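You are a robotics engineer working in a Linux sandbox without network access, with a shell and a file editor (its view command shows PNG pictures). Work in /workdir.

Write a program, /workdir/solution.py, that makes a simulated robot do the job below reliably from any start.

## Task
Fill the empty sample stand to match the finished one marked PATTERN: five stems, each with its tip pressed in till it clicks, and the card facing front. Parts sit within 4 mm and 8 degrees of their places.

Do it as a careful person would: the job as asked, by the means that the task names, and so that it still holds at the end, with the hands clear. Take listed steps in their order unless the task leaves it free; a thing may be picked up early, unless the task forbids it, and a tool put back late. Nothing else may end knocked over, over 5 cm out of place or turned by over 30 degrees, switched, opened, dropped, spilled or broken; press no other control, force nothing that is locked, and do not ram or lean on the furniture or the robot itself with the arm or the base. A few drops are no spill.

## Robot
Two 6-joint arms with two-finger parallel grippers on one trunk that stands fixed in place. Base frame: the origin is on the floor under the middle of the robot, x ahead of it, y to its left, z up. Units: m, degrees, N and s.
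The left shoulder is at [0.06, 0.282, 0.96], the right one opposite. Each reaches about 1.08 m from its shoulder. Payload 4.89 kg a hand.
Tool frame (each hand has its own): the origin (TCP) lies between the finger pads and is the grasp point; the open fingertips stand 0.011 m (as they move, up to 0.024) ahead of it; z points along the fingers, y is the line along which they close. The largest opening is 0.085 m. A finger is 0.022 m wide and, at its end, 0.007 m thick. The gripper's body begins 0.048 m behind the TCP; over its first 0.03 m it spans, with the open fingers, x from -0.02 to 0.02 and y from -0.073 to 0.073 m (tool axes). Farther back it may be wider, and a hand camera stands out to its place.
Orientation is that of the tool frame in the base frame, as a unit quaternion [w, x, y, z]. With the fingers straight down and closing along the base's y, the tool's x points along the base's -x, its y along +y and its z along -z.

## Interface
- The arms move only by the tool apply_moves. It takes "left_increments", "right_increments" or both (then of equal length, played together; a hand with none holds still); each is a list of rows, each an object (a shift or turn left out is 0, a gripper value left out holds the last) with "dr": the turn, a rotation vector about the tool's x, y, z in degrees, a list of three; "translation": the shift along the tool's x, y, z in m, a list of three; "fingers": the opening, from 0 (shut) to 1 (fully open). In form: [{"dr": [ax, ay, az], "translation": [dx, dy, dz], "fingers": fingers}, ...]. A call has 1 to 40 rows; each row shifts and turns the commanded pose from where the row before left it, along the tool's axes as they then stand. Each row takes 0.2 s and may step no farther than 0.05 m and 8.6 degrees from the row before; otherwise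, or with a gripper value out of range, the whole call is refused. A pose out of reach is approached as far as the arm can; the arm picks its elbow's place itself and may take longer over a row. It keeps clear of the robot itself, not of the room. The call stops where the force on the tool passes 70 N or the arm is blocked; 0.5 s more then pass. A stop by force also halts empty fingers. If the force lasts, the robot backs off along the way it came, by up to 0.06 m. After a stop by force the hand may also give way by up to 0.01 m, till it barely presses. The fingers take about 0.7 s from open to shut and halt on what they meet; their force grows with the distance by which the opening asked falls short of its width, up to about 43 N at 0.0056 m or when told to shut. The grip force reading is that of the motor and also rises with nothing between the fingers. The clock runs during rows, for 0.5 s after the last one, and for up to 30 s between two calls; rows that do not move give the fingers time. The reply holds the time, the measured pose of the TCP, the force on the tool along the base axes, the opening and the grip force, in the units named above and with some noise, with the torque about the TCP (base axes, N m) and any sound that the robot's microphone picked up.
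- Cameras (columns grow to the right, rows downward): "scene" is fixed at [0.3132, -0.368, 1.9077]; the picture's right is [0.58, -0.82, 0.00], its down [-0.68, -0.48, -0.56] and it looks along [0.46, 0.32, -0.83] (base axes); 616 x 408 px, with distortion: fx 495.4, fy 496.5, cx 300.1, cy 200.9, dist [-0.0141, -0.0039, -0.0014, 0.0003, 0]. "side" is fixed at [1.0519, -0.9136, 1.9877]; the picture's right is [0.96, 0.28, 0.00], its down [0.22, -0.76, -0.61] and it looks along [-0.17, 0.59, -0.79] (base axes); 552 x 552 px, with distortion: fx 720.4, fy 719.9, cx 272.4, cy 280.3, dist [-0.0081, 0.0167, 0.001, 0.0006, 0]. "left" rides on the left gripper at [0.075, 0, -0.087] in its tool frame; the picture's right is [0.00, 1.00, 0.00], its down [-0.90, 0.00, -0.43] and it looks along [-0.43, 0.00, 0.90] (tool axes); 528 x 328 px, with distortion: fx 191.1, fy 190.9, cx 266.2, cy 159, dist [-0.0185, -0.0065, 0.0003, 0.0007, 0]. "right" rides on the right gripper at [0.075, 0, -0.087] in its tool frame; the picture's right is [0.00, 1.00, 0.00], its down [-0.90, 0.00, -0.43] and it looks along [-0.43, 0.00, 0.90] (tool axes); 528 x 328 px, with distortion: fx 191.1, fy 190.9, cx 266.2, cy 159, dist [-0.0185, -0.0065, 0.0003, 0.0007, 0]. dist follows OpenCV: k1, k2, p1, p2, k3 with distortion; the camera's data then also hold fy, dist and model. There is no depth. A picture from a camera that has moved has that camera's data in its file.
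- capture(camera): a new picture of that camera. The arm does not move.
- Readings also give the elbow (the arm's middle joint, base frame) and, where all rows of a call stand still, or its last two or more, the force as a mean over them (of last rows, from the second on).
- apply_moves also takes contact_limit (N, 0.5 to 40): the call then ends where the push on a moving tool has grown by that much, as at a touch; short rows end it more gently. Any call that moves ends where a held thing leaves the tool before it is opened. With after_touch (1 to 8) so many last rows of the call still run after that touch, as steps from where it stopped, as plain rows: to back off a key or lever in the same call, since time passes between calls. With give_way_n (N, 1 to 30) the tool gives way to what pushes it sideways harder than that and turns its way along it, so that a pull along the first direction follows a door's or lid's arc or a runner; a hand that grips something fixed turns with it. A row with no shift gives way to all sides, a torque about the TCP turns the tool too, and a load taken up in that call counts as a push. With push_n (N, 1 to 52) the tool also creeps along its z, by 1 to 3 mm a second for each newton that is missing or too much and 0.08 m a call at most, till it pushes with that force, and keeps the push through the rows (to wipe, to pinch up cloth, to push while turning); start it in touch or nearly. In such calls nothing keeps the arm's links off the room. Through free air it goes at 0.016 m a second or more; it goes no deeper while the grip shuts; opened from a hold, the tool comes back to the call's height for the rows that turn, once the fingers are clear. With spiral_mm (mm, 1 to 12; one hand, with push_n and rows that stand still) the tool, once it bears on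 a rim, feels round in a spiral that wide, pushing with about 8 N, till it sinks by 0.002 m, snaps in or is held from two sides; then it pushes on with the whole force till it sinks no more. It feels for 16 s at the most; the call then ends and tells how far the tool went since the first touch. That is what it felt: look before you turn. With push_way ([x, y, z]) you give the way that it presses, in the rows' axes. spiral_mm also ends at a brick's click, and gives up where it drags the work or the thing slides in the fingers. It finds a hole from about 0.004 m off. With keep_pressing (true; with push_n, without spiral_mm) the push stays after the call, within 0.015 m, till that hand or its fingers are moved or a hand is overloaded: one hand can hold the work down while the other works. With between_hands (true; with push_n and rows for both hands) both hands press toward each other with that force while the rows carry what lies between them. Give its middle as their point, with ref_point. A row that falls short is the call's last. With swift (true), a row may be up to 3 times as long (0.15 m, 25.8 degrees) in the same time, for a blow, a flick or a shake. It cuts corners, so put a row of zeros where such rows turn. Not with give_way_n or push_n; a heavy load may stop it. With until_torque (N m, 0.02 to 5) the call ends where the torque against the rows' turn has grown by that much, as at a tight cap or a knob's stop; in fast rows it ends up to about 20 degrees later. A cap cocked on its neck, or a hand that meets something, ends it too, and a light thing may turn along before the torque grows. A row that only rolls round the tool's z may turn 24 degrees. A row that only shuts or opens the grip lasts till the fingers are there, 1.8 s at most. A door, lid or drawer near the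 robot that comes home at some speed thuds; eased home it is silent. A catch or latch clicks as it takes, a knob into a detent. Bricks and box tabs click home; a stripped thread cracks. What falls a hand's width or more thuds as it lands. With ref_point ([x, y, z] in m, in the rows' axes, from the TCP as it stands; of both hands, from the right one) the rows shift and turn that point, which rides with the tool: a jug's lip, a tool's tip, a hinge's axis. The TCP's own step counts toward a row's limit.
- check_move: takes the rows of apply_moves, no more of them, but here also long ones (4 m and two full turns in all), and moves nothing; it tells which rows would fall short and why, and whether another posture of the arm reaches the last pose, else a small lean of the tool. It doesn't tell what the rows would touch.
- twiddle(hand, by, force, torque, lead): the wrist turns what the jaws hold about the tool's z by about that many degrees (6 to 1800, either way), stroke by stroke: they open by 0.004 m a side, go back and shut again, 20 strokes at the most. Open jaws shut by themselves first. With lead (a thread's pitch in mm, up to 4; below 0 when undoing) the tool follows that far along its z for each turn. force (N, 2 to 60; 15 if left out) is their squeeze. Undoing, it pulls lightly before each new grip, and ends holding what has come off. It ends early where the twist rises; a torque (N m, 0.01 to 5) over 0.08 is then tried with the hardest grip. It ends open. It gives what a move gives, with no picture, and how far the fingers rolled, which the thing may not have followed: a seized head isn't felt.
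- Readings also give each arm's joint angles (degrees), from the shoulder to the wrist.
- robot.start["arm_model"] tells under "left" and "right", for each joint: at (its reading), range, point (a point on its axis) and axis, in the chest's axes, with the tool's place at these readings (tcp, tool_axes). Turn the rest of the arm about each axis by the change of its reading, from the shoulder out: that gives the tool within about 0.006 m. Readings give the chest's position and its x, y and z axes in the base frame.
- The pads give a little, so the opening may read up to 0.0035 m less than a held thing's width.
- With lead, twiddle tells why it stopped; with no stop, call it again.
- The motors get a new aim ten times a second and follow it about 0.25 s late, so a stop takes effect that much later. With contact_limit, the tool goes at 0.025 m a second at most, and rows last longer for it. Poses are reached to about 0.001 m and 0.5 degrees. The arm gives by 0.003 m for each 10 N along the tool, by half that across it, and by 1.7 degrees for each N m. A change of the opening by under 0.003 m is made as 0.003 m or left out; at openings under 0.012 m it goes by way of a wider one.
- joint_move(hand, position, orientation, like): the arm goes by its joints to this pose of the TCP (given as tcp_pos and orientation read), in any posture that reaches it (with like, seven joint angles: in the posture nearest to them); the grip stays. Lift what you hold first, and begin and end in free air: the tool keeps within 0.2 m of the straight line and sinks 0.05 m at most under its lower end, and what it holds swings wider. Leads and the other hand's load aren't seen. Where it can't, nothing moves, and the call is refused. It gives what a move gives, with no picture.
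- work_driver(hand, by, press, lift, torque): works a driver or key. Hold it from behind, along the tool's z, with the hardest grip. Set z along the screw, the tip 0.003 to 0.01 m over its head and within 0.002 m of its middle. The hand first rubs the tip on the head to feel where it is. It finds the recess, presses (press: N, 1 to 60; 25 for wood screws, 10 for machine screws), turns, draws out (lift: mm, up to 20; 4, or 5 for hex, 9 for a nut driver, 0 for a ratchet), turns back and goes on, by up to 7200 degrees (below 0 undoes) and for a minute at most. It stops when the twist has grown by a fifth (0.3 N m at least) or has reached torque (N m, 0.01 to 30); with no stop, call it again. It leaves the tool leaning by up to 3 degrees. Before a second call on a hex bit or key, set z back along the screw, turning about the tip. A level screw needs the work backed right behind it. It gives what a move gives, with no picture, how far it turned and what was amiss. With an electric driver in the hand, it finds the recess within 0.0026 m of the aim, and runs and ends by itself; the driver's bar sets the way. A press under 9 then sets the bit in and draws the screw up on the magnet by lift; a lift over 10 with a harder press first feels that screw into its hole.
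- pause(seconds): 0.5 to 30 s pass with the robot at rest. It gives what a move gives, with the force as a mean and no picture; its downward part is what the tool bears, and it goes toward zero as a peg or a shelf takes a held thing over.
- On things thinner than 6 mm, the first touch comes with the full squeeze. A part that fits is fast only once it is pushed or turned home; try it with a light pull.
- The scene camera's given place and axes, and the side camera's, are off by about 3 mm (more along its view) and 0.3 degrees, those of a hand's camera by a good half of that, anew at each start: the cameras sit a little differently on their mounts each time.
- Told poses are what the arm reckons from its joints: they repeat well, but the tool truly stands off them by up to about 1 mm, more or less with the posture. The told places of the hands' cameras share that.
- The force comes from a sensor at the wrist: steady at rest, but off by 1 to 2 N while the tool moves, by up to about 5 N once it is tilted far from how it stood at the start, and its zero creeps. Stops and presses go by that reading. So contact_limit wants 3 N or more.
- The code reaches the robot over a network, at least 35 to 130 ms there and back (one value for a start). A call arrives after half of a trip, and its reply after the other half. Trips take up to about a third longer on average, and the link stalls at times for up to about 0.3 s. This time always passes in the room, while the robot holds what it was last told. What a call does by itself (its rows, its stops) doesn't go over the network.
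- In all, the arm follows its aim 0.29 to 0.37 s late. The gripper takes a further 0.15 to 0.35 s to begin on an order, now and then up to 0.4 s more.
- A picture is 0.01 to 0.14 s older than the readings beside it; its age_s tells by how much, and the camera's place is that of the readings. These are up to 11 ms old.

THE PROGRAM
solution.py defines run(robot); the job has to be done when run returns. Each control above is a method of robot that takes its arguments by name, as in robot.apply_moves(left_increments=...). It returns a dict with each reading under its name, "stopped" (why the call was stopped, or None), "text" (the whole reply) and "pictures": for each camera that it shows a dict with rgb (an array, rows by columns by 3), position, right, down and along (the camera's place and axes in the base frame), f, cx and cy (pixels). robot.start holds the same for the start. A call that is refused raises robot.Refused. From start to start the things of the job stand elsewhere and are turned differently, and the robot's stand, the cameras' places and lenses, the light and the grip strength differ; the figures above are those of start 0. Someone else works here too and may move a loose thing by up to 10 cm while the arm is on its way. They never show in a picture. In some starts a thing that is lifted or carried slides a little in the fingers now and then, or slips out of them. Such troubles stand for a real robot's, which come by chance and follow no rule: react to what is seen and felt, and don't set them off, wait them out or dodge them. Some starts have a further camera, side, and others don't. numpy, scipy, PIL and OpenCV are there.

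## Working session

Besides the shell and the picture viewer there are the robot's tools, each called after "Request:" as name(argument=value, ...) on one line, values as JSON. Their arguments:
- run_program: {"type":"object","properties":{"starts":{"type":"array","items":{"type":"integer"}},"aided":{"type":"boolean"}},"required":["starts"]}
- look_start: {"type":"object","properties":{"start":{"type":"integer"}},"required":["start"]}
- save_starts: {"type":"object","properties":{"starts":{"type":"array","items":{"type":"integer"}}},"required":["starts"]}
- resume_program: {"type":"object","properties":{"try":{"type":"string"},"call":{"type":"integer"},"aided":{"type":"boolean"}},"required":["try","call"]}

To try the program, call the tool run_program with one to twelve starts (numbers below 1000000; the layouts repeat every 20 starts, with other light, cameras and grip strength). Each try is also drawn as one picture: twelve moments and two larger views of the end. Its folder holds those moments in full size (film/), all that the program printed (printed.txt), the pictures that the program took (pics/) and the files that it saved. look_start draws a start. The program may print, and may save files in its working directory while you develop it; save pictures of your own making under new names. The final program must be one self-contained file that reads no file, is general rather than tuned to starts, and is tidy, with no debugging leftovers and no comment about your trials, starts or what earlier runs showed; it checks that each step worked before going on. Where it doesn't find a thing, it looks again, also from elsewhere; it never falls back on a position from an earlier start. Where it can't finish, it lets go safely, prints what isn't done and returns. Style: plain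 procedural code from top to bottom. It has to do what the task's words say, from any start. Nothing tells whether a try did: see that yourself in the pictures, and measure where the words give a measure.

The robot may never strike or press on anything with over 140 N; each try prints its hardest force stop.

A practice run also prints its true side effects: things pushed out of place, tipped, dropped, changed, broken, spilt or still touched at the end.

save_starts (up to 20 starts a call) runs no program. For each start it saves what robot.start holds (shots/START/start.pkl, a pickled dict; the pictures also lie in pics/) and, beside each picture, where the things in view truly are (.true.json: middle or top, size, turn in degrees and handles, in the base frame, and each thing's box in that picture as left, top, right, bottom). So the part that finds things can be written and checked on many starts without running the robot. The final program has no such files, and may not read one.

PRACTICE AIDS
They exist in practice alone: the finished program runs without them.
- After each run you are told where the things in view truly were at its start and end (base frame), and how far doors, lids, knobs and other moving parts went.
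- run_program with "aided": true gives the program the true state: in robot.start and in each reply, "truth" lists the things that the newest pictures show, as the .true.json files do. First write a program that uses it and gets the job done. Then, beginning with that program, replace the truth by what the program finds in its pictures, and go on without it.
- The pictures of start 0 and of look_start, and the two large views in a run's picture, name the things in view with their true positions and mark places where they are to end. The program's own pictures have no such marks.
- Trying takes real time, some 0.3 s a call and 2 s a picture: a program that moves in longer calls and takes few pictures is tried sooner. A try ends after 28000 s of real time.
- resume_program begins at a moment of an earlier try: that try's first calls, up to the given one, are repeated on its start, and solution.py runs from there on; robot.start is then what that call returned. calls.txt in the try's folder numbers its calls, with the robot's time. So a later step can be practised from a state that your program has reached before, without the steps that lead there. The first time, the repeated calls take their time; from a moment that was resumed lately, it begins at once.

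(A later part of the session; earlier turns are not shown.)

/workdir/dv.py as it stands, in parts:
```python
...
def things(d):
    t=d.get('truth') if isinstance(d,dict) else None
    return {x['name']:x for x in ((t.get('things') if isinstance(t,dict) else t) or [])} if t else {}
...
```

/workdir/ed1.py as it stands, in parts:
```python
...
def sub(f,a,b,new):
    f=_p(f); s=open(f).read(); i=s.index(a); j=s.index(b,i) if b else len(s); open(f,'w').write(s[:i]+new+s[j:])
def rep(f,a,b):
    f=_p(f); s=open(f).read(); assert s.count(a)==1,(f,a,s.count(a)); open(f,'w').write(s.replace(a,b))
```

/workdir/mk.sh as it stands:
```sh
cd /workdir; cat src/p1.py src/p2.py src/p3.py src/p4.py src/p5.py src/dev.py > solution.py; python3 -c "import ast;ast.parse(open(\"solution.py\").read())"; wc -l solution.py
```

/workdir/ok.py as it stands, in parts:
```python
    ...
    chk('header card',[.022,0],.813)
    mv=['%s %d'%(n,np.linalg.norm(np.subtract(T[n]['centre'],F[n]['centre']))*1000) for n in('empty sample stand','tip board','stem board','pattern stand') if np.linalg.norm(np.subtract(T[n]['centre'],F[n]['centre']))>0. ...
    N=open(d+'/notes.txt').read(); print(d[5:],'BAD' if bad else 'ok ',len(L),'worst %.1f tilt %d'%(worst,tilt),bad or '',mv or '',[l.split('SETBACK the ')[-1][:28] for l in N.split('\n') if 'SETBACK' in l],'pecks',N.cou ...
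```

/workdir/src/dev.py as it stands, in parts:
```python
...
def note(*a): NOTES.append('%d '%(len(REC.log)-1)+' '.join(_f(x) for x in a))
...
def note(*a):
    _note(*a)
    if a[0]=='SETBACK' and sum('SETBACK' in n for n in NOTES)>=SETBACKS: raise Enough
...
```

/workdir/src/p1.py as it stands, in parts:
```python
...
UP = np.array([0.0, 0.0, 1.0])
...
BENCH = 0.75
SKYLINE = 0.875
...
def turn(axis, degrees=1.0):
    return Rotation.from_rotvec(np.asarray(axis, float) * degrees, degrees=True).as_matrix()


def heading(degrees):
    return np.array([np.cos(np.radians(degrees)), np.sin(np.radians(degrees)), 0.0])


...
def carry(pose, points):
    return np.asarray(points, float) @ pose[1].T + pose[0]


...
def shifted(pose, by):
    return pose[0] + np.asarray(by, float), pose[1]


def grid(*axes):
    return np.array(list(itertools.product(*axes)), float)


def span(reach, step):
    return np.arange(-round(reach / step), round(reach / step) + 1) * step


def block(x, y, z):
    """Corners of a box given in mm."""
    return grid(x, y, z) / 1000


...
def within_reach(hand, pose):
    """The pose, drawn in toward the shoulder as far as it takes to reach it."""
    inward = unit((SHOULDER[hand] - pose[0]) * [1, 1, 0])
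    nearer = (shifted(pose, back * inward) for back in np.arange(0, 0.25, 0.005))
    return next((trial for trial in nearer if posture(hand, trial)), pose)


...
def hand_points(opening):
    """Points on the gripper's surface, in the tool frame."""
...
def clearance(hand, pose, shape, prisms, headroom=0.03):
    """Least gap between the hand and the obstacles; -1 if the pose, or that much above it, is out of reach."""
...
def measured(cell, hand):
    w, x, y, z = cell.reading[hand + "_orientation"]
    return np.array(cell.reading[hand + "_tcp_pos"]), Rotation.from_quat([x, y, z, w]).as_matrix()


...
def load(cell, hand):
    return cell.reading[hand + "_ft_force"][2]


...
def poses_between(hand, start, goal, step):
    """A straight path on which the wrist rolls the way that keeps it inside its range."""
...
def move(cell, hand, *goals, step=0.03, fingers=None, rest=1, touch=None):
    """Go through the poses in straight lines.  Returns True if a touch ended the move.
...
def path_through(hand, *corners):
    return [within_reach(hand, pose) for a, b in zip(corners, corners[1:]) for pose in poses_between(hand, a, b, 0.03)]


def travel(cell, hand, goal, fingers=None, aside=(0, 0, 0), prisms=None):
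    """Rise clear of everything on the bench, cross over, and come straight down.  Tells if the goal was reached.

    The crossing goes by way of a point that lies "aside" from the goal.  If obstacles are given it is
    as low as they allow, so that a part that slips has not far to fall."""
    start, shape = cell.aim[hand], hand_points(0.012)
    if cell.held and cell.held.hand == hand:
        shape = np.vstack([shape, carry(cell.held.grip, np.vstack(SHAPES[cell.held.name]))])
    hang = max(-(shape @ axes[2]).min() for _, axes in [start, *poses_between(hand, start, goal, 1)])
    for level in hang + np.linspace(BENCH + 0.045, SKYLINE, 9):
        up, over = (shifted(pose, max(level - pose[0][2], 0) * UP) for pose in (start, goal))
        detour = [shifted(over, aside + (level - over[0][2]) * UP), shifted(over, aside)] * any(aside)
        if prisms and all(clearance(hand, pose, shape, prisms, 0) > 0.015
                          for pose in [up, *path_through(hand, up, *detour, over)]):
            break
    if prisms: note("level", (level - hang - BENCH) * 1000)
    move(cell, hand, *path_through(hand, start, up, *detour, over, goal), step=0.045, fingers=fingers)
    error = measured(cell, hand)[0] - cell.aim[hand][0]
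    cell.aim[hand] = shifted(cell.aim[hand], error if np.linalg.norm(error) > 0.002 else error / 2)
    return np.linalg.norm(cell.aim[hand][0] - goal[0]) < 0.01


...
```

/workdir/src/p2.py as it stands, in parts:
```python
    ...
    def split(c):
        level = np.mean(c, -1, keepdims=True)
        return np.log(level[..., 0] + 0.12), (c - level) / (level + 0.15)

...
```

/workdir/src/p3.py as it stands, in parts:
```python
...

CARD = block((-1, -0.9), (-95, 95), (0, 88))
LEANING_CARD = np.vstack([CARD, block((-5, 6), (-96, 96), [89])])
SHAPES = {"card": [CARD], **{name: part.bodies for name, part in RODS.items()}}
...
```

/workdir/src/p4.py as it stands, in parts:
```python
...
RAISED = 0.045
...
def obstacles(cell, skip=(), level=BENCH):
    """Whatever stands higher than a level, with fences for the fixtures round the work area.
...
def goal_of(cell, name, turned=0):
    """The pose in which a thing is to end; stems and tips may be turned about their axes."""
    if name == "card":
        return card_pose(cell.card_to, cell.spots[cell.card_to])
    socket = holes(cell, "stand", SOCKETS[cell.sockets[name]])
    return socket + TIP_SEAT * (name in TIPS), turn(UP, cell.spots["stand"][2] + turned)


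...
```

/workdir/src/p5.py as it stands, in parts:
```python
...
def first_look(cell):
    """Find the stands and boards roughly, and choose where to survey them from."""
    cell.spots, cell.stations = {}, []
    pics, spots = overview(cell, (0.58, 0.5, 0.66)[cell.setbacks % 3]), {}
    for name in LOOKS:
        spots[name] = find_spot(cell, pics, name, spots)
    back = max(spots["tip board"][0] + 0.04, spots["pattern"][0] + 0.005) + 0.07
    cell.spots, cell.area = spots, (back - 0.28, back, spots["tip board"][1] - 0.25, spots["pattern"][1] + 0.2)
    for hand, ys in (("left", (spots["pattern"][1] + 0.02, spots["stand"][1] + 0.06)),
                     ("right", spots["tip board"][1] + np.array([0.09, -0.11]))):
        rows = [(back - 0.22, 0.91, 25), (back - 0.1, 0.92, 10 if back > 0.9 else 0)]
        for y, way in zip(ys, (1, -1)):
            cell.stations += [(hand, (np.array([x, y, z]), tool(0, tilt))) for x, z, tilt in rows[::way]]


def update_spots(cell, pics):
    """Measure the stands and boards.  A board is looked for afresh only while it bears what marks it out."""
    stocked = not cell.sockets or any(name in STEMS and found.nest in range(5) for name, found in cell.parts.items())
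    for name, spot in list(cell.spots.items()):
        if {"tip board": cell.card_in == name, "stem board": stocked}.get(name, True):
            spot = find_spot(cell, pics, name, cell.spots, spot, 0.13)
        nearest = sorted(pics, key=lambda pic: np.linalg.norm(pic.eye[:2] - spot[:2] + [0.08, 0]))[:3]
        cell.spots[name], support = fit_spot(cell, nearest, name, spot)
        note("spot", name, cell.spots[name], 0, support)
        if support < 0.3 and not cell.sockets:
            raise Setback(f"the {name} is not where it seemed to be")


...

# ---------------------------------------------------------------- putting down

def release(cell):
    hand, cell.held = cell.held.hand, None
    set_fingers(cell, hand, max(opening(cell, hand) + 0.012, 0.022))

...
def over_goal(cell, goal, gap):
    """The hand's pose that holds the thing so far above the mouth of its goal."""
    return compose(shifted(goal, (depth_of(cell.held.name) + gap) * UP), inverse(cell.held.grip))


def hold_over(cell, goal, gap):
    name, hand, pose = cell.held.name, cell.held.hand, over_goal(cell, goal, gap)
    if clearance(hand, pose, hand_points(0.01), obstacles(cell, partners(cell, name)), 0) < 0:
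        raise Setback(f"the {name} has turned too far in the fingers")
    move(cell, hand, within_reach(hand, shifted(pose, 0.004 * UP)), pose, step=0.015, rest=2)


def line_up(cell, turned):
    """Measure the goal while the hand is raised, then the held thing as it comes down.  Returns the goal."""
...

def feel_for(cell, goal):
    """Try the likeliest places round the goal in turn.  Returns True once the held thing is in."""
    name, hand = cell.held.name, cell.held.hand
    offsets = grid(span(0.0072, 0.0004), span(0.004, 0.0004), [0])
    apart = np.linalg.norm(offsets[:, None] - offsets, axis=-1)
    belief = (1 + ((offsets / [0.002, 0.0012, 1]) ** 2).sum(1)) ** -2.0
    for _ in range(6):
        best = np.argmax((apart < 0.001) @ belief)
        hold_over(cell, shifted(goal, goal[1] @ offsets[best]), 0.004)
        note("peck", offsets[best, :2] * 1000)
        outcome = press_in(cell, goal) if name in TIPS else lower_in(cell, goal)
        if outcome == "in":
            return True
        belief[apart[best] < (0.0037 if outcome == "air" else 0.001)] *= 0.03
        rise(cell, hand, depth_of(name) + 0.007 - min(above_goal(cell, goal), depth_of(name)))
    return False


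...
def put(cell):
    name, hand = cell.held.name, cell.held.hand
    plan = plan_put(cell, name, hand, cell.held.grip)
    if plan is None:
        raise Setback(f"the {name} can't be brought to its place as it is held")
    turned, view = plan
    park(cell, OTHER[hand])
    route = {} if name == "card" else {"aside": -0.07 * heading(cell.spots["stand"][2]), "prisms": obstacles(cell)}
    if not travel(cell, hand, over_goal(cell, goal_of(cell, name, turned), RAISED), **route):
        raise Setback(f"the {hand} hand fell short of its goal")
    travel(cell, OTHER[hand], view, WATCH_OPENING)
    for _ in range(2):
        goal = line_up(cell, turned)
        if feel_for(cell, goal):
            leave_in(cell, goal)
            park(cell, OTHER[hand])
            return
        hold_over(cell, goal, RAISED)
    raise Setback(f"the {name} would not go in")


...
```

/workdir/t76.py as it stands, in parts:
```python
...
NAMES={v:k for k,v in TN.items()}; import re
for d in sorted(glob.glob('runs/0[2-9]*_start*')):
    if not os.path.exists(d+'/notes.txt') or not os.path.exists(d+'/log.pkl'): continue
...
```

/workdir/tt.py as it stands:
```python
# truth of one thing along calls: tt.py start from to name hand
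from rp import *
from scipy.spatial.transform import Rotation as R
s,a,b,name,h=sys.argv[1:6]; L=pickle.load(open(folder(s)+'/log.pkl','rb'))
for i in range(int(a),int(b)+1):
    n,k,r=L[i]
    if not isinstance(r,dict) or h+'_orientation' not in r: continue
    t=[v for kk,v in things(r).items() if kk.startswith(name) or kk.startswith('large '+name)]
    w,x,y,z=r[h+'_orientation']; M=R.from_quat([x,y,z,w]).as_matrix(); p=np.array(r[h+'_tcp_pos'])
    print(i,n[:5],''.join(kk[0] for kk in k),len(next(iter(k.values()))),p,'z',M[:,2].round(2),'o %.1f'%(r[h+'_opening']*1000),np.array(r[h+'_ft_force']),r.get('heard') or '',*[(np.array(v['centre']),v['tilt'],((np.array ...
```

```bash
cd /workdir; export OMP_NUM_THREADS=1 OPENBLAS_NUM_THREADS=1; cat > t90.py <<'E'
from rp import *
for d in sorted(glob.glob('runs/03[3-9]_start*')+glob.glob('runs/04*_start*')):
    if not os.path.exists(d+'/log.pkl'): continue
    L=pickle.load(open(d+'/log.pkl','rb')); N=[l.split() for l in open(d+'/notes.txt')]
    hc=[int(l[0]) for l in N if l[1:3]==['held','card']]
    if not hc: continue
    low={int(l[0]):float(l[3]) for l in N if len(l)>2 and l[1]=='lower' and int(l[0])>hc[0]}
    T={}; o=[]
    for j,(n,k,r) in enumerate(L):
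        if isinstance(r,dict): T.update(things(r))
        if j+1 in low:
            s,c=T['empty sample stand'],T['header card']; a=np.radians(s['yaw']+90); u=np.array([np.cos(a),np.sin(a)]); v=np.array([-u[1],u[0]])
            e=(np.array(c['centre'][:2])-s['centre'][:2])*1000
            o.append('%.1f,%.1f,y%.1f,t%.0f,z%.0f%s'%(e@u-22,e@v,(c['yaw']-s['yaw']+90)%180-90,c['tilt'],c['centre'][2]*1000-813,'*' if low[j+1]<5.5 else ''))
    print(d[-3:],' '.join(o))
print(c,s)
E
python3 t90.py
```

```text
192 1.2,-0.2,y-1.0,t1,z0 1.3,-1.2,y0.0,t1,z0 -0.8,-0.4,y0.0,t0,z0 1.1,0.8,y0.0,t1,z0 1.3,-1.2,y0.0,t1,z0 0.1,0.7,y-1.0,t0,z0 0.2,-0.3,y0.0,t0,z0 1.3,-0.8,y0.0,t2,z0 0.2,0.1,y0.0,t0,z0 1.1,1.2,y0.0,t0,z0 0.2,0.1,y0.0,t0,z0 0.1,1.1,y0.0,t0,z0 1.1,1.2,y0.0,t1,z0 1.2,0.2,y0.0,t1,z0 0.1,1.1,y1.0,t0,z0 1.1,1.2,y0.0,t0,z0 0.3,-0.9,y0.0,t1,z0 0.1,1.1,y0.0,t1,z0 1.2,0.2,y0.0,t0,z0 1.3,-0.8,y0.0,t2,z0 -0.6,-1.0,y0.0,t0,z0 0.1,1.1,y0.0,t1,z0 -0.6,-1.0,y0.0,t1,z0 -0.8,-0.0,y0.0,t0,z0 0.3,-0.9,y0.0,t1,z0 1.3,-0.8,y0.0,t2,z0 -0.8,-0.0,y0.0,t0,z0 0.2,0.1,y1.0,t1,z0 0.3,-0.9,y0.0,t0,z0 -0.8,-0.0,y0.0,t0,z0 0.2,0.1,y0.0,t0,z0 0.3,-0.9,y0.0,t1,z0 -0.6,-1.0,y1.0,t0,z0 0.1,1.1,y0.0,t0,z0 0.3,-0.9,y0.0,t0,z0 -1.1,1.9,y1.0,t1,z0 3.2,0.5,y0.0,t0,z12 2.3,-0.6,y1.0,t1,z12 -0.6,-1.0,y0.0,t1,z8 0.2,0.1,y0.0,t0,z8 0.3,-0.9,y0.0,t0,z8 -0.2,3.1,y1.0,t1,z10 2.3,-0.6,y0.0,t1,z13 2.3,-0.6,y0.0,t1,z14 0.2,0.1,y1.0,t0,z14*
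196 1.1,-0.5,y0.0,t2,z0 1.1,-0.5,y0.0,t2,z0 -0.2,-1.2,y0.0,t1,z0 0.5,0.7,y0.0,t1,z0 1.1,-0.5,y0.0,t1,z0 -0.5,1.1,y0.0,t1,z0 0.1,-0.2,y-1.0,t1,z1 2.0,-0.9,y0.0,t2,z0 0.1,-0.2,y0.0,t0,z0 1.7,1.3,y0.0,t2,z0 1.7,-1.8,y-1.0,t1,z1 -0.5,1.1,y-1.0,t0,z1 4.2,-0.6,y-1.0,t1,z12 3.9,-1.5,y-1.0,t1,z12 -0.2,-1.2,y-1.0,t1,z1 1.1,-0.5,y0.0,t1,z2 0.8,-1.1,y0.0,t1,z2 -0.5,1.4,y0.0,t0,z2 2.3,0.5,y0.0,t0,z12 3.3,0.2,y0.0,t1,z12 -0.8,0.5,y0.0,t0,z2 0.4,1.1,y0.0,t1,z2 0.8,-1.1,y0.0,t1,z2 0.1,0.2,y0.0,t1,z2 3.3,0.2,y1.0,t0,z12 0.8,-4.3,y1.0,t4,z6 -1.1,-3.6,y0.0,t4,z6 0.5,-2.0,y0.0,t4,z6 0.2,-3.0,y0.0,t4,z6 0.2,-3.0,y0.0,t4,z6 0.5,-2.0,y0.0,t4,z6 1.7,-1.4,y0.0,t5,z6 -0.5,-1.7,y0.0,t4,z6 1.7,-1.4,y0.0,t5,z6 1.4,-2.4,y0.0,t4,z6 0.5,-2.0,y0.0,t4,z6 1.4,-2.4,y0.0,t4,z6 1.4,-2.4,y0.0,t5,z6 0.5,-2.0,y0.0,t4,z6 1.4,-2.4,y0.0,t4,z6 1.1,-3.3,y0.0,t4,z6 -0.5,-1.7,y0.0,t4,z6 2.3,0.5,y0.0,t0,z12 1.4,0.8,y0.0,t2,z2 0.1,0.2,y0.0,t0,z2 1.4,0.8,y0.0,t1,z2 1.1,-0.1,y0.0,t1,z2 0.1,0.2,y0.0,t0,z2 3.3,0.2,y0.0,t1,z12 4.2,-0.1,y0.0,t0,z12 2.0,-0.4,y0.0,t2,z12 3.3,0.2,y0.0,t0,z12 0.8,-1.1,y0.0,t0,z2 0.1,0.2,y0.0,t0,z2 -0.8,0.5,y0.0,t2,z3 -1.1,-0.5,y0.0,t2,z3 -2.4,-1.1,y0.0,t4,z4 -1.8,0.8,y0.0,t2,z3 -2.4,-1.1,y0.0,t2,z3 -3.0,0.1,y0.0,t3,z3 4.2,-0.1,y0.0,t1,z12 4.2,-0.1,y0.0,t1,z12 -0.8,0.5,y0.0,t1,z4 1.1,-0.1,y0.0,t1,z4 1.1,-0.1,y0.0,t1,z4 -0.8,0.5,y0.0,t1,z4 2.3,0.5,y0.0,t0,z12 3.9,-1.1,y0.0,t0,z12 -0.2,-0.8,y1.0,t1,z6 1.1,-0.1,y0.0,t1,z6 0.8,-1.1,y0.0,t1,z6 -0.5,1.4,y0.0,t0,z6 3.3,0.2,y0.0,t1,z12 3.6,1.1,y0.0,t0,z12 2.3,0.5,y0.0,t2,z12 2.7,1.5,y0.0,t1,z12 3.3,0.2,y0.0,t1,z12 -0.8,0.5,y1.0,t1,z2 3.3,0.2,y0.0,t1,z12 4.2,-0.1,y0.0,t0,z12 2.0,-0.4,y0.0,t2,z12 1.4,0.8,y0.0,t1,z12 2.0,-0.4,y0.0,t1,z12 1.4,0.8,y0.0,t1,z12 3.3,0.2,y0.0,t1,z12 4.2,-0.1,y0.0,t0,z12 2.3,0.5,y0.0,t2,z12 2.7,1.5,y0.0,t0,z12 3.0,-0.8,y0.0,t1,z12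 -0.5,1.4,y0.0,t1,z3 3.9,-1.1,y0.0,t1,z12 5.2,-0.4,y0.0,t1,z12 2.3,0.5,y0.0,t2,z12 2.3,0.5,y0.0,t1,z12 2.7,-1.7,y0.0,t1,z12 0.1,0.2,y0.0,t1,z3 4.6,0.8,y0.0,t2,z15 4.2,-0.1,y0.0,t2,z15 2.0,-0.4,y0.0,t2,z15 3.6,1.1,y0.0,t2,z15 3.3,0.2,y0.0,t1,z15 1.7,1.8,y0.0,t2,z15 4.2,-0.1,y0.0,t2,z15 4.2,-0.1,y1.0,t2,z15 2.0,-0.4,y0.0,t2,z15 4.6,0.8,y1.0,t2,z14 3.0,-0.8,y0.0,t1,z14 1.4,0.8,y0.0,t2,z14 3.0,-0.8,y0.0,t2,z13 3.3,0.2,y0.0,t2,z13 0.8,-1.1,y0.0,t2,z13 2.3,0.5,y0.0,t2,z13 3.9,-1.1,y0.0,t2,z14 -0.5,1.4,y0.0,t2,z13*
197 -0.2,1.1,y0.0,t0,z0 0.6,-0.1,y0.0,t0,z0 -0.4,0.1,y0.0,t1,z0 0.0,2.1,y0.0,t1,z0 -0.6,-0.8,y1.0,t1,z0 -0.4,0.1,y0.0,t1,z0 0.6,-0.1,y0.0,t0,z0 1.5,-0.3,y0.0,t1,z0 -0.6,-0.8,y0.0,t1,z0 -0.2,1.1,y0.0,t0,z0 -0.6,-0.8,y0.0,t0,z0 -1.4,0.4,y0.0,t1,z0 -0.6,-0.8,y0.0,t0,z0 1.3,-1.3,y0.0,t1,z0 -0.6,-0.8,y0.0,t1,z0 0.8,0.9,y0.0,t0,z0 0.8,0.9,y0.0,t0,z0 -0.4,0.1,y0.0,t1,z0 6.3,2.7,y-9.0,t4,z11 5.4,2.9,y-7.0,t3,z12 2.4,3.6,y-6.0,t4,z12 2.7,4.6,y-6.0,t2,z12 0.7,5.0,y-5.0,t1,z12 -0.5,4.3,y-5.0,t0,z12 -0.5,4.3,y-2.0,t3,z12 -1.2,5.5,y-2.0,t4,z12 -3.2,5.9,y-2.0,t2,z12 -3.2,5.9,y-1.0,t4,z12 -4.2,6.1,y-1.0,t4,z12 -5.4,5.4,y-1.0,t3,z12 -3.6,4.0,y-1.0,t4,z12 -1.7,3.5,y-1.0,t5,z12 -3.6,4.0,y-1.0,t4,z12 -8.3,6.1,y-2.0,t11,z-1 -9.0,3.1,y-2.0,t12,z-1 -11.7,4.8,y-2.0,t13,z-1
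208 1.2,0.6,y0.0,t0,z15*
209 0.1,-0.3,y0.0,t1,z14*
210 0.1,1.8,y0.0,t0,z15 1.0,-0.2,y0.0,t1,z15*
211 0.6,-0.5,y0.0,t0,z15*
212 2.3,-0.6,y1.0,t1,z15 4.2,0.6,y0.0,t1,z15 0.3,-0.9,y0.0,t1,z14 2.0,1.4,y0.0,t1,z15 1.5,-1.8,y0.0,t0,z14 1.1,1.2,y0.0,t1,z14 1.2,0.2,y0.0,t0,z15*
213 2.2,-0.8,y0.0,t0,z15*
215 -0.5,-1.3,y-1.0,t0,z16*
216 -0.2,-0.4,y1.0,t1,z15*
217 -0.2,1.1,y0.0,t0,z17 0.6,-0.1,y0.0,t0,z16*
224 -0.1,2.5,y-1.0,t1,z15 1.1,-0.4,y0.0,t0,z15*
238 0.8,-0.1,y0.0,t1,z16 3.0,-0.5,y1.0,t1,z16 -0.9,-1.6,y0.0,t1,z16*
239 2.1,0.5,y-1.0,t1,z16 3.2,-0.4,y0.0,t1,z16 0.1,0.3,y-1.0,t1,z16*
240 -0.8,-0.3,y-1.0,t0,z15*
241 -0.0,1.4,y0.0,t0,z15*
242 -1.0,-0.8,y0.0,t1,z21* -4.1,-1.6,y0.0,t1,z21 5.1,-0.4,y0.0,t1,z22 1.0,-1.0,y0.0,t1,z21* -3.2,-2.7,y0.0,t1,z21 -3.8,1.4,y0.0,t1,z22 -1.0,-0.8,y0.0,t1,z17*
243 -0.1,-3.4,y-1.0,t0,z16 1.9,-3.4,y0.0,t1,z15 -1.1,-3.4,y0.0,t1,z15 -0.0,-2.4,y0.0,t1,z15 -0.1,-4.4,y0.0,t0,z15 -2.0,-1.3,y0.0,t1,z15 -0.0,-0.4,y0.0,t0,z16*
244 -0.9,-1.9,y0.0,t0,z16 1.1,-1.8,y0.0,t0,z15 -2.9,-2.0,y0.0,t0,z16*
245 0.0,-0.5,y0.0,t1,z19*
246 -0.9,0.6,y0.0,t1,z16*
247 1.0,-1.0,y0.0,t0,z14*
248 0.0,-0.5,y0.0,t1,z14*
249 2.2,0.1,y0.0,t1,z15*
250 2.0,-1.3,y0.0,t1,z14 1.9,-2.3,y1.0,t1,z14 -1.1,-2.1,y0.0,t1,z14 1.0,-0.2,y1.0,t1,z15 0.9,-3.2,y0.0,t1,z14 -1.0,-0.1,y1.0,t0,z15*
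251 -1.4,0.4,y0.0,t1,z15*
252 1.3,-0.8,y0.0,t1,z16 2.2,0.4,y0.0,t0,z16 -0.6,-1.0,y0.0,t0,z16*
253 -0.6,-0.1,y0.0,t0,z16*
254 0.8,1.3,y0.0,t0,z14*
255 -0.8,1.1,y0.0,t1,z16*
256 1.1,0.3,y-1.0,t0,z15 2.7,-1.3,y0.0,t1,z15 -0.2,-0.4,y0.0,t1,z15*
257 -2.8,-1.0,y0.0,t0,z18 -1.8,-1.2,y1.0,t0,z17*
258 0.8,-0.5,y0.0,t0,z15 3.7,0.2,y0.0,t1,z16 -0.4,0.2,y0.0,t0,z15*
259 0.3,-1.7,y0.0,t1,z16 2.3,-1.5,y0.0,t0,z16 -1.7,-1.9,y0.0,t0,z15 1.0,1.4,y0.0,t1,z17 -0.5,-3.8,y0.0,t0,z16 -1.9,0.1,y0.0,t1,z16*
260 1.8,-2.9,y0.0,t1,z14 3.7,-4.2,y0.0,t1,z14 -0.3,-3.7,y0.0,t1,z14 1.9,-1.9,y0.0,t1,z14 1.6,-4.9,y0.0,t0,z14 -0.0,-1.7,y0.0,t1,z14 1.8,-2.9,y0.0,t1,z14 2.7,-4.0,y0.0,t1,z14 -0.3,-3.7,y0.0,t1,z14 1.9,-1.9,y0.0,t1,z14 1.6,-4.9,y0.0,t1,z14 -0.0,-1.7,y0.0,t1,z14 2.1,-0.9,y0.0,t1,z15 3.1,-1.1,y0.0,t1,z15 -0.0,-1.7,y0.0,t1,z15 1.2,0.2,y0.0,t1,z15*
261 1.0,0.4,y0.0,t0,z15*
262 0.0,-0.9,y0.0,t1,z15*
263 -1.0,0.0,y0.0,t0,z15*
264 0.1,-0.8,y0.0,t0,z14*
265 1.0,-0.6,y0.0,t0,z16*
266 -0.9,0.6,y1.0,t0,z15*
267 1.0,2.0,y0.0,t0,z16 3.0,1.0,y0.0,t0,z16 0.0,0.0,y0.0,t0,z16*
{'name': 'header card', 'centre': [0.684, 0.104, 0.829], 'size': [0.19, 0.002, 0.088], 'yaw': -90.0, 'tilt': 0, 'foot_top_z': [0.785, 0.873]} {'name': 'empty sample stand', 'centre': [0.662, 0.104, 0.765], 'size': [0.22, 0.07, 0.031], 'yaw': -90.0, 'tilt': 0, 'foot_top_z': [0.75, 0.781]}
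```

```bash
cd /workdir; export OMP_NUM_THREADS=1 OPENBLAS_NUM_THREADS=1; python3 t76.py | grep nat; python3 tt.py 267 224 232 silicone right
```

```text
026 124 79 white ste nat row 7 / 19 tcp [0.776 0.329 0.934] from [0.774 0.388 0.809] end [0.767 0.385 0.789] roll 57 
026 124 133 blue stem nat row 5 / 5 tcp [0.848 0.034 0.843] from [0.861 0.028 0.842] end [0.879 0.028 0.782] roll 31 
026 128 489 steel bal nat row 18 / 29 tcp [ 0.743 -0.073  0.902] from [ 0.846 -0.034  0.879] end [ 0.76  -0.062  0.754] roll 20 
026 128 569 steel bal nat row 3 / 25 tcp [ 0.755 -0.06   0.874] from [ 0.76  -0.063  0.78 ] end [ 0.721 -0.038  0.754] roll 40 
026 133 218 flocked t nat row 5 / 5 tcp [ 0.716 -0.424  0.802] from [ 0.731 -0.423  0.775] end [ 0.68  -0.41   0.755] roll 38 
026 133 284 steel bal nat row 6 / 18 tcp [ 0.727 -0.344  0.911] from [ 0.731 -0.38   0.796] end [ 0.698 -0.319  0.754] roll 38 
026 149 222 green ste nat row 6 / 6 tcp [ 0.745 -0.091  0.874] from [ 0.757 -0.092  0.803] end [ 0.74  -0.091  0.782] roll 5 
028 140 195 white ste nat row 8 / 19 tcp [0.774 0.14  0.931] from [0.758 0.249 0.809] end [0.735 0.289 0.759] roll 153 
028 140 278 flocked t nat row 14 / 18 tcp [ 0.835 -0.194  0.907] from [ 0.831 -0.465  0.798] end [ 0.866 -0.189  0.774] roll 31 
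028 147 595 pink stem nat row 7 / 30 tcp [0.625 0.169 0.934] from [0.648 0.188 0.785] end [ 0.595 -0.004  0.761] roll 175 
030 160 169 gold stem nat row 21 / 21 tcp [ 0.836 -0.149  0.872] from [0.755 0.202 0.809] end [ 0.799 -0.161  0.759] roll 39 
030 160 272 mascara b nat row None / 8 tcp [ 0.751 -0.227  0.814] from [ 0.833 -0.123  0.774] end [ 0.833 -0.123  0.773] roll 132 
030 166 525 pink stem nat row 5 / 5 tcp [0.851 0.134 0.841] from [0.858 0.123 0.842] end [0.85  0.138 0.782] roll 3 
030 177 235 silicone  nat row 24 / 26 tcp [ 0.73  -0.065  0.85 ] from [ 0.799 -0.361  0.78 ] end [ 0.72  -0.098  0.756] roll 34 
031 180 374 flocked t nat row 7 / 21 tcp [ 0.804 -0.388  0.908] from [ 0.819 -0.467  0.791] end [ 0.79  -0.428  0.775] roll 42 
031 187 105 blue stem nat row 16 / 16 tcp [0.632 0.109 0.871] from [0.565 0.25  0.809] end [0.626 0.108 0.781] roll 6 
032 202 631 silicone  nat row 27 / 30 tcp [ 0.573 -0.45   0.774] from [ 0.573 -0.45   0.806] end [ 0.537 -0.528  0.756] roll 86 
033 190 58 pink stem nat row 16 / 20 tcp [0.661 0.036 0.932] from [0.617 0.146 0.809] end [0.649 0.023 0.768] roll 17 
033 190 92 pink stem nat row 25 / 25 tcp [0.667 0.013 0.866] from [0.649 0.023 0.793] end [0.692 0.015 0.782] roll 25 
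033 190 175 blue stem nat row 8 / 17 tcp [ 0.604 -0.002  0.931] from [0.619 0.1   0.809] end [ 0.627 -0.04   0.759] roll 44 
033 190 502 card      nat row 5 / 16 tcp [ 0.751 -0.305  0.965] from [ 0.757 -0.348  0.833] end [ 0.757 -0.348  0.808] roll 42 
033 197 764 card      nat row 6 / 30 tcp [0.854 0.008 1.017] from [0.857 0.053 0.818] end [0.721 0.031 0.751] roll 135 
034 208 144 green ste nat row 6 / 24 tcp [0.712 0.244 0.931] from [0.717 0.288 0.809] end [0.764 0.295 0.763] roll 72 
034 210 127 gold stem nat row 5 / 23 tcp [0.603 0.215 0.931] from [0.614 0.238 0.809] end [0.625 0.234 0.789] roll 29 
034 213 211 silicone  nat row 8 / 35 tcp [ 0.645 -0.478  0.902] from [ 0.645 -0.531  0.78 ] end [ 0.665 -0.497  0.756] roll 27 
034 213 246 silicone  nat row 21 / 30 tcp [ 0.676 -0.211  0.785] from [ 0.677 -0.209  0.807] end [ 0.684 -0.203  0.756] roll 11 
035 224 492 mascara b nat row 4 / 5 tcp [ 0.931 -0.125  0.786] from [ 0.934 -0.122  0.755] end [ 0.937 -0.121  0.754] roll 7 
036 241 239 mascara b nat row 5 / 32 tcp [ 0.75  -0.157  0.904] from [ 0.755 -0.154  0.78 ] end [ 0.785 -0.11   0.754] roll 58 
036 245 110 blue stem nat row 12 / 22 tcp [ 0.768 -0.093  0.932] from [0.775 0.021 0.809] end [ 0.647 -0.083  0.009] roll 121 FLOOR
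037 253 301 lip brush nat row 8 / 34 tcp [ 0.702 -0.447  0.825] from [ 0.699 -0.524  0.78 ] end [ 0.685 -0.458  0.754] roll 20 
037 257 154 green ste nat row 7 / 19 tcp [0.735 0.141 0.851] from [0.718 0.298 0.809] end [0.728 0.234 0.789] roll 93 
038 258 210 mascara b nat row 5 / 29 tcp [ 0.754 -0.428  0.825] from [ 0.756 -0.517  0.781] end [ 0.769 -0.507  0.754] roll 80 
038 267 229 silicone  nat row 20 / 32 tcp [ 0.599 -0.009  0.889] from [ 0.705 -0.371  0.781] end [0.166 0.056 0.052] roll 438 FLOOR
224 apply rc 5 [ 0.698 -0.377  0.774] z [ 0.59  0.53 -0.61] o 22.4 [0.5 1.3 2.4]  (array([ 0.706, -0.372,  0.756]), 104, array([-9.,  1., 19.])) 
225 apply r 1 [ 0.698 -0.378  0.774] z [ 0.59  0.53 -0.61] o 10.4 [0.7 1.1 2.5]  (array([ 0.705, -0.372,  0.757]), 104, array([-8.,  0., 18.])) 
226 apply r 5 [ 0.699 -0.377  0.783] z [ 0.59  0.53 -0.61] o 10.4 [0.7 1.3 0.8]  (array([ 0.706, -0.371,  0.765]), 104, array([-9.,  1., 18.])) 
227 apply r 5 [ 0.699 -0.377  0.79 ] z [ 0.59  0.53 -0.61] o 10.4 [0.8 1.  0.9]  (array([ 0.706, -0.371,  0.772]), 104, array([-8.,  1., 18.])) 
228 apply r 5 [ 0.698 -0.377  0.799] z [ 0.59  0.53 -0.61] o 10.4 [0.6 1.4 1.3]  (array([ 0.705, -0.371,  0.781]), 104, array([-9.,  0., 18.])) 
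229 apply r 32 [ 0.599 -0.009  0.889] z [ 0.63  0.47 -0.62] o 0.0 [0.9 0.9 1.7] thud (array([0.165, 0.056, 0.048]), 98, array([ 783., -458.,  277.])) stopped in row 20 (right hand): the held
230 apply r 21 [ 0.45 -0.5   1.  ] z [ 0. -0. -1.] o 0.0 [-0.6  0.6  0. ]  (array([0.166, 0.056, 0.052]), 103, array([284., 558., 947.])) 
231 apply l 9 [ 0.45 -0.5   1.  ] z [ 0. -0. -1.] o 0.0 [-0.4  0.7  0.5]  (array([0.166, 0.056, 0.052]), 103, array([284., 558., 947.])) 
```

```bash
cd /workdir; export OMP_NUM_THREADS=1 OPENBLAS_NUM_THREADS=1; cat > t91.py <<'E'
from rp import *
for d in sorted(glob.glob('runs/0[2-9]*_start*')):
    if not os.path.exists(d+'/log.pkl'): continue
    try: L=pickle.load(open(d+'/log.pkl','rb'))
    except Exception: continue
    T={}
    for j,(n,k,r) in enumerate(L):
        if not isinstance(r,dict): continue
        for a,t in things(r).items():
            if a in T and a in('empty sample stand','tip board','stem board','pattern stand') and np.linalg.norm(np.subtract(t['centre'],T[a][1]['centre']))>0.012:
                print(d[5:],a,T[a][0],j,T[a][1]['centre'],t['centre'],T[a][1]['yaw'],t['yaw'])
            T[a]=j,t
E
python3 t91.py; grep -h " level " runs/03[78]*/notes.txt | awk '{print $3}' | sort -n | uniq -c
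```

```text
020_start120 tip board 321 322 [0.866, -0.38, 0.765] [0.864, -0.381, 0.779] -90.0 -89.0
020_start120 empty sample stand 322 323 [0.857, -0.107, 0.765] [0.878, 0.133, 0.765] -82.0 -74.0
020_start120 tip board 322 323 [0.864, -0.381, 0.779] [0.89, -0.066, 0.824] -89.0 -110.0
028_start140 stem board 578 579 [0.754, 0.155, 0.766] [0.755, 0.155, 0.781] -99.0 -99.0
028_start140 stem board 579 580 [0.755, 0.155, 0.781] [0.778, 0.093, 0.775] -99.0 -94.0
028_start142 empty sample stand 68 69 [0.699, -0.033, 0.765] [0.639, -0.028, 0.765] -85.0 -99.0
028_start148 empty sample stand 195 196 [0.856, 0.007, 0.765] [0.869, -0.005, 0.765] -85.0 -83.0
031_start180 tip board 373 374 [0.867, -0.388, 0.775] [0.852, -0.358, 0.765] -99.0 -107.0
034_start214 empty sample stand 403 404 [0.847, 0.089, 0.765] [0.847, 0.076, 0.765] -78.0 -78.0
    126 45.0
     29 55.0
      1 65.0
      6 75.0
     57 85.0
      1 105.0
      1 115.0
      6 125.0
```

```bash
cd /workdir; export OMP_NUM_THREADS=1 OPENBLAS_NUM_THREADS=1; cp -r src src_old10; cat ed1.py; cat > e.py <<'E'
from ed1 import *
sub('p1','def travel(','    error = measured(cell, hand)[0]','''def lowered(hand, path, shape, prisms, most):
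    """A level path, brought down toward the bench as far as the obstacles allow, by "most" at its two ends."""
    def clear(pose):
        return carry(pose, shape)[:, 2].min() > BENCH + 0.029 and clearance(hand, pose, shape, prisms, 0) > 0.015

    drops = np.zeros(len(path))
    for index, pose in enumerate(path):
        while clear(shifted(pose, -(drops[index] + 0.008) * UP)):
            drops[index] += 0.008
    drops[[0, -1]] = np.minimum(drops[[0, -1]], most)
    along = np.cumsum([0] + [np.linalg.norm(b[0] - a[0]) for a, b in zip(path, path[1:])])
    drops = (drops + np.maximum(abs(along[:, None] - along) - 0.03, 0)).min(1)
    return [shifted(pose, -drop * UP) for pose, drop in zip(path, drops)]


def travel(cell, hand, goal, fingers=None, aside=(0, 0, 0), prisms=None):
    """Rise clear of everything on the bench, cross over, and come straight down.  Tells if the goal was reached.

    The crossing goes by way of a point that lies "aside" from the goal.  If obstacles are given it is
    as low as they allow, so that a part that slips has not far to fall."""
    start, shape = cell.aim[hand], hand_points(0.012)
    if cell.held and cell.held.hand == hand:
        shape = np.vstack([shape, carry(cell.held.grip, np.vstack(SHAPES[cell.held.name]))])
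    level = SKYLINE + max(-(shape @ axes[2]).min() for _, axes in [start, *poses_between(hand, start, goal, 1)])
    rises = [max(level - pose[0][2], 0) for pose in (start, goal)]
    up, over = shifted(start, rises[0] * UP), shifted(goal, rises[1] * UP)
    crossing = [within_reach(hand, up), *path_through(hand, up, *[shifted(over, aside)] * any(aside), over)]
    if prisms:
        crossing = lowered(hand, crossing, shape, prisms, rises)
    if prisms: note("level", [round((carry(pose, shape)[:, 2].min() - BENCH) * 1000) for pose in crossing])
    path = path_through(hand, start, crossing[0])[:-1] + crossing + path_through(hand, crossing[-1], goal)
    move(cell, hand, *path, step=0.045, fingers=fingers)
''')
rep('p5','''def feel_for(cell, goal):
    """Try the likeliest places round the goal in turn.  Returns True once the held thing is in."""
    name, hand = cell.held.name, cell.held.hand
    offsets = grid(span(0.0072, 0.0004), span(0.004, 0.0004), [0])
    apart = np.linalg.norm(offsets[:, None] - offsets, axis=-1)
    belief = (1 + ((offsets / [0.002, 0.0012, 1]) ** 2).sum(1)) ** -2.0
''','''def feel_for(cell, goal, untried):
    """Try the likeliest of the OFFSETS round the goal in turn.  Returns True once the held thing is in.

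    The weights in "untried" are lowered for the offsets that prove wrong."""
    name, hand = cell.held.name, cell.held.hand
    apart = np.linalg.norm(OFFSETS[:, None] - OFFSETS, axis=-1)
    scatter = (0.0015, 0.0018, 1) if name == "card" else (0.002, 0.0012, 1)
    likely = (1 + ((OFFSETS / scatter) ** 2).sum(1)) ** -2.0
''')
rep('p5','''        best = np.argmax((apart < 0.001) @ belief)
        hold_over(cell, shifted(goal, goal[1] @ offsets[best]), 0.004)
        note("peck", offsets[best, :2] * 1000)''','''        best = np.argmax((apart < 0.001) @ (likely * untried))
        hold_over(cell, shifted(goal, goal[1] @ OFFSETS[best]), 0.004)
        note("peck", OFFSETS[best, :2] * 1000)''')
rep('p5','''        belief[apart[best] <''','''        untried[apart[best] <''')
rep('p5','''    for _ in range(2):
        goal = line_up(cell, turned)
        if feel_for(cell, goal):''','''    untried = np.ones(len(OFFSETS))
    for _ in range(2):
        goal, untried = line_up(cell, turned), np.sqrt(untried)
        if feel_for(cell, goal, untried):''')
rep('p5','''# ---------------------------------------------------------------- putting down
''','''# ---------------------------------------------------------------- putting down

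OFFSETS = grid(span(0.0072, 0.0004), span(0.0048, 0.0004), [0])

''')
E
python3 e.py; sh mk.sh; grep -n "def travel" -A28 src/p1.py | tail -8; cat dv.py | head -40
```

```text
import re
def _p(f): return f'/workdir/src/{f}.py' if '.' not in f else f
def sub(f,a,b,new):
    f=_p(f); s=open(f).read(); i=s.index(a); j=s.index(b,i) if b else len(s); open(f,'w').write(s[:i]+new+s[j:])
def rep(f,a,b):
    f=_p(f); s=open(f).read(); assert s.count(a)==1,(f,a,s.count(a)); open(f,'w').write(s.replace(a,b))
2152 solution.py
326-    return np.linalg.norm(cell.aim[hand][0] - goal[0]) < 0.01
327-
328-
329-def park(cell, hand):
330-    goal = np.array([0.45, SIDE[hand] * 0.5, 1.0]), tool(0, 0)
331-    if np.linalg.norm(cell.aim[hand][0] - goal[0]) > 0.01:
332-        travel(cell, hand, goal)
333-
import pickle,numpy as np,cv2,glob
from lib0 import sheet
import lib0
def sv(s):
    d=pickle.load(open(glob.glob(f'runs/*_start{s}/survey.pkl')[-1],'rb')); return d
def tru(s):
    st,th=lib0.load(s%20); 
    for f in glob.glob(f'runs/*_start{100+s%20}/survey.pkl'):
        d=pickle.load(open(f,'rb'))
        for t in [d['start']['truth']]+[p[4] for p in d['pics']]:
            for x in (t.get('things') if isinstance(t,dict) else t) or []: th.setdefault(x['name'],x)
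    return th
def src(*n): return ''.join(open(f'/workdir/src/{i}.py').read() for i in n)
def mkcell(G,d,cal=True):
    from types import SimpleNamespace
    cell=SimpleNamespace(area=(0.70,0.77,-0.45,0.45),spots={},card_in='tip board',reading=d['start'],mounts={},lens_shift={h:np.zeros(3) for h in G['SIDE']},white={h:np.float32([200]*3) for h in G['SIDE']})
    for h in G['SIDE']:
        pose=G['measured'](cell,h); raw=d['startpics'][h]
        cell.mounts[h]=G['local'](pose,raw['position']),np.array([raw['right'],raw['down'],raw['along']])@pose[1]
    pics=[]
    for k,(tag,h,raw,r,t) in enumerate(d['pics']):
        if k==4:
            for hh in G['SIDE']: G['calibrate'](cell,hh,[p for p in pics if p.hand==hh])
            for n in G['LOOKS']: cell.spots[n],sc=G['best_spot'](pics,G['LOOKS'][n],cell.spots.values(),(0.74,0),0.55)
            back=max(cell.spots['tip board'][0]+0.04,cell.spots['pattern'][0]+0.005)
            cell.area=(back-0.21,back+0.07,cell.spots['tip board'][1]-0.25,cell.spots['pattern'][1]+0.2)
        cell.reading=r; p=G['picture'](cell,h,raw); p.tag=tag; pics.append(p)
    return cell,pics

def logs(s,run='*'):
    return pickle.load(open(sorted(glob.glob(f'runs/{run}_start{s}/log.pkl'))[-1],'rb'))
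def things(d):
    t=d.get('truth') if isinstance(d,dict) else None
    return {x['name']:x for x in ((t.get('things') if isinstance(t,dict) else t) or [])} if t else {}
def survey_data(G,s):
    """cell, near pics, survey pics, truth"""
    if s<110:
        cell,p=mkcell(G,sv(s)); return cell,p[:4],p[4:],tru(s)
    L=logs(s,'015'); st=L[0][2]; r=st; T={}; P=[]
    for n,k,d in L:
```

```bash
cd /workdir; export OMP_NUM_THREADS=1 OPENBLAS_NUM_THREADS=1; cat > e.py <<'E'
from ed1 import *
rep('p3','CARD = block((-1, -0.9), (-95, 95), (0, 88))','CARD = block((-1, -0.9), span(95, 9.5), (0, 88))')
rep('p5','''    route = {} if name == "card" else {"aside": -0.07 * heading(cell.spots["stand"][2]), "prisms": obstacles(cell)}
    if not travel(cell, hand, over_goal(cell, goal_of(cell, name, turned), RAISED), **route):''','''    aside = -0.07 * heading(cell.spots["stand"][2]) * (name != "card")
    if not travel(cell, hand, over_goal(cell, goal_of(cell, name, turned), RAISED), None, aside, obstacles(cell)):''')
E
python3 e.py; sh mk.sh; grep -n "CARD\b" src/p[345].py | cut -c1-170
```

```text
2152 solution.py
src/p3.py:44:CARD = block((-1, -0.9), span(95, 9.5), (0, 88))
src/p3.py:45:LEANING_CARD = np.vstack([CARD, block((-5, 6), (-96, 96), [89])])
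src/p3.py:46:SHAPES = {"card": [CARD], **{name: part.bodies for name, part in RODS.items()}}
src/p3.py:122:    cards = [carry(card_pose(name, spot), CARD)] if name in ("pattern", cell.card_in) else []
src/p3.py:428:    cards = [carry(card_pose(name, cell.spots[name]), LEANING_CARD) for name in ("pattern", cell.card_in) if name]
```

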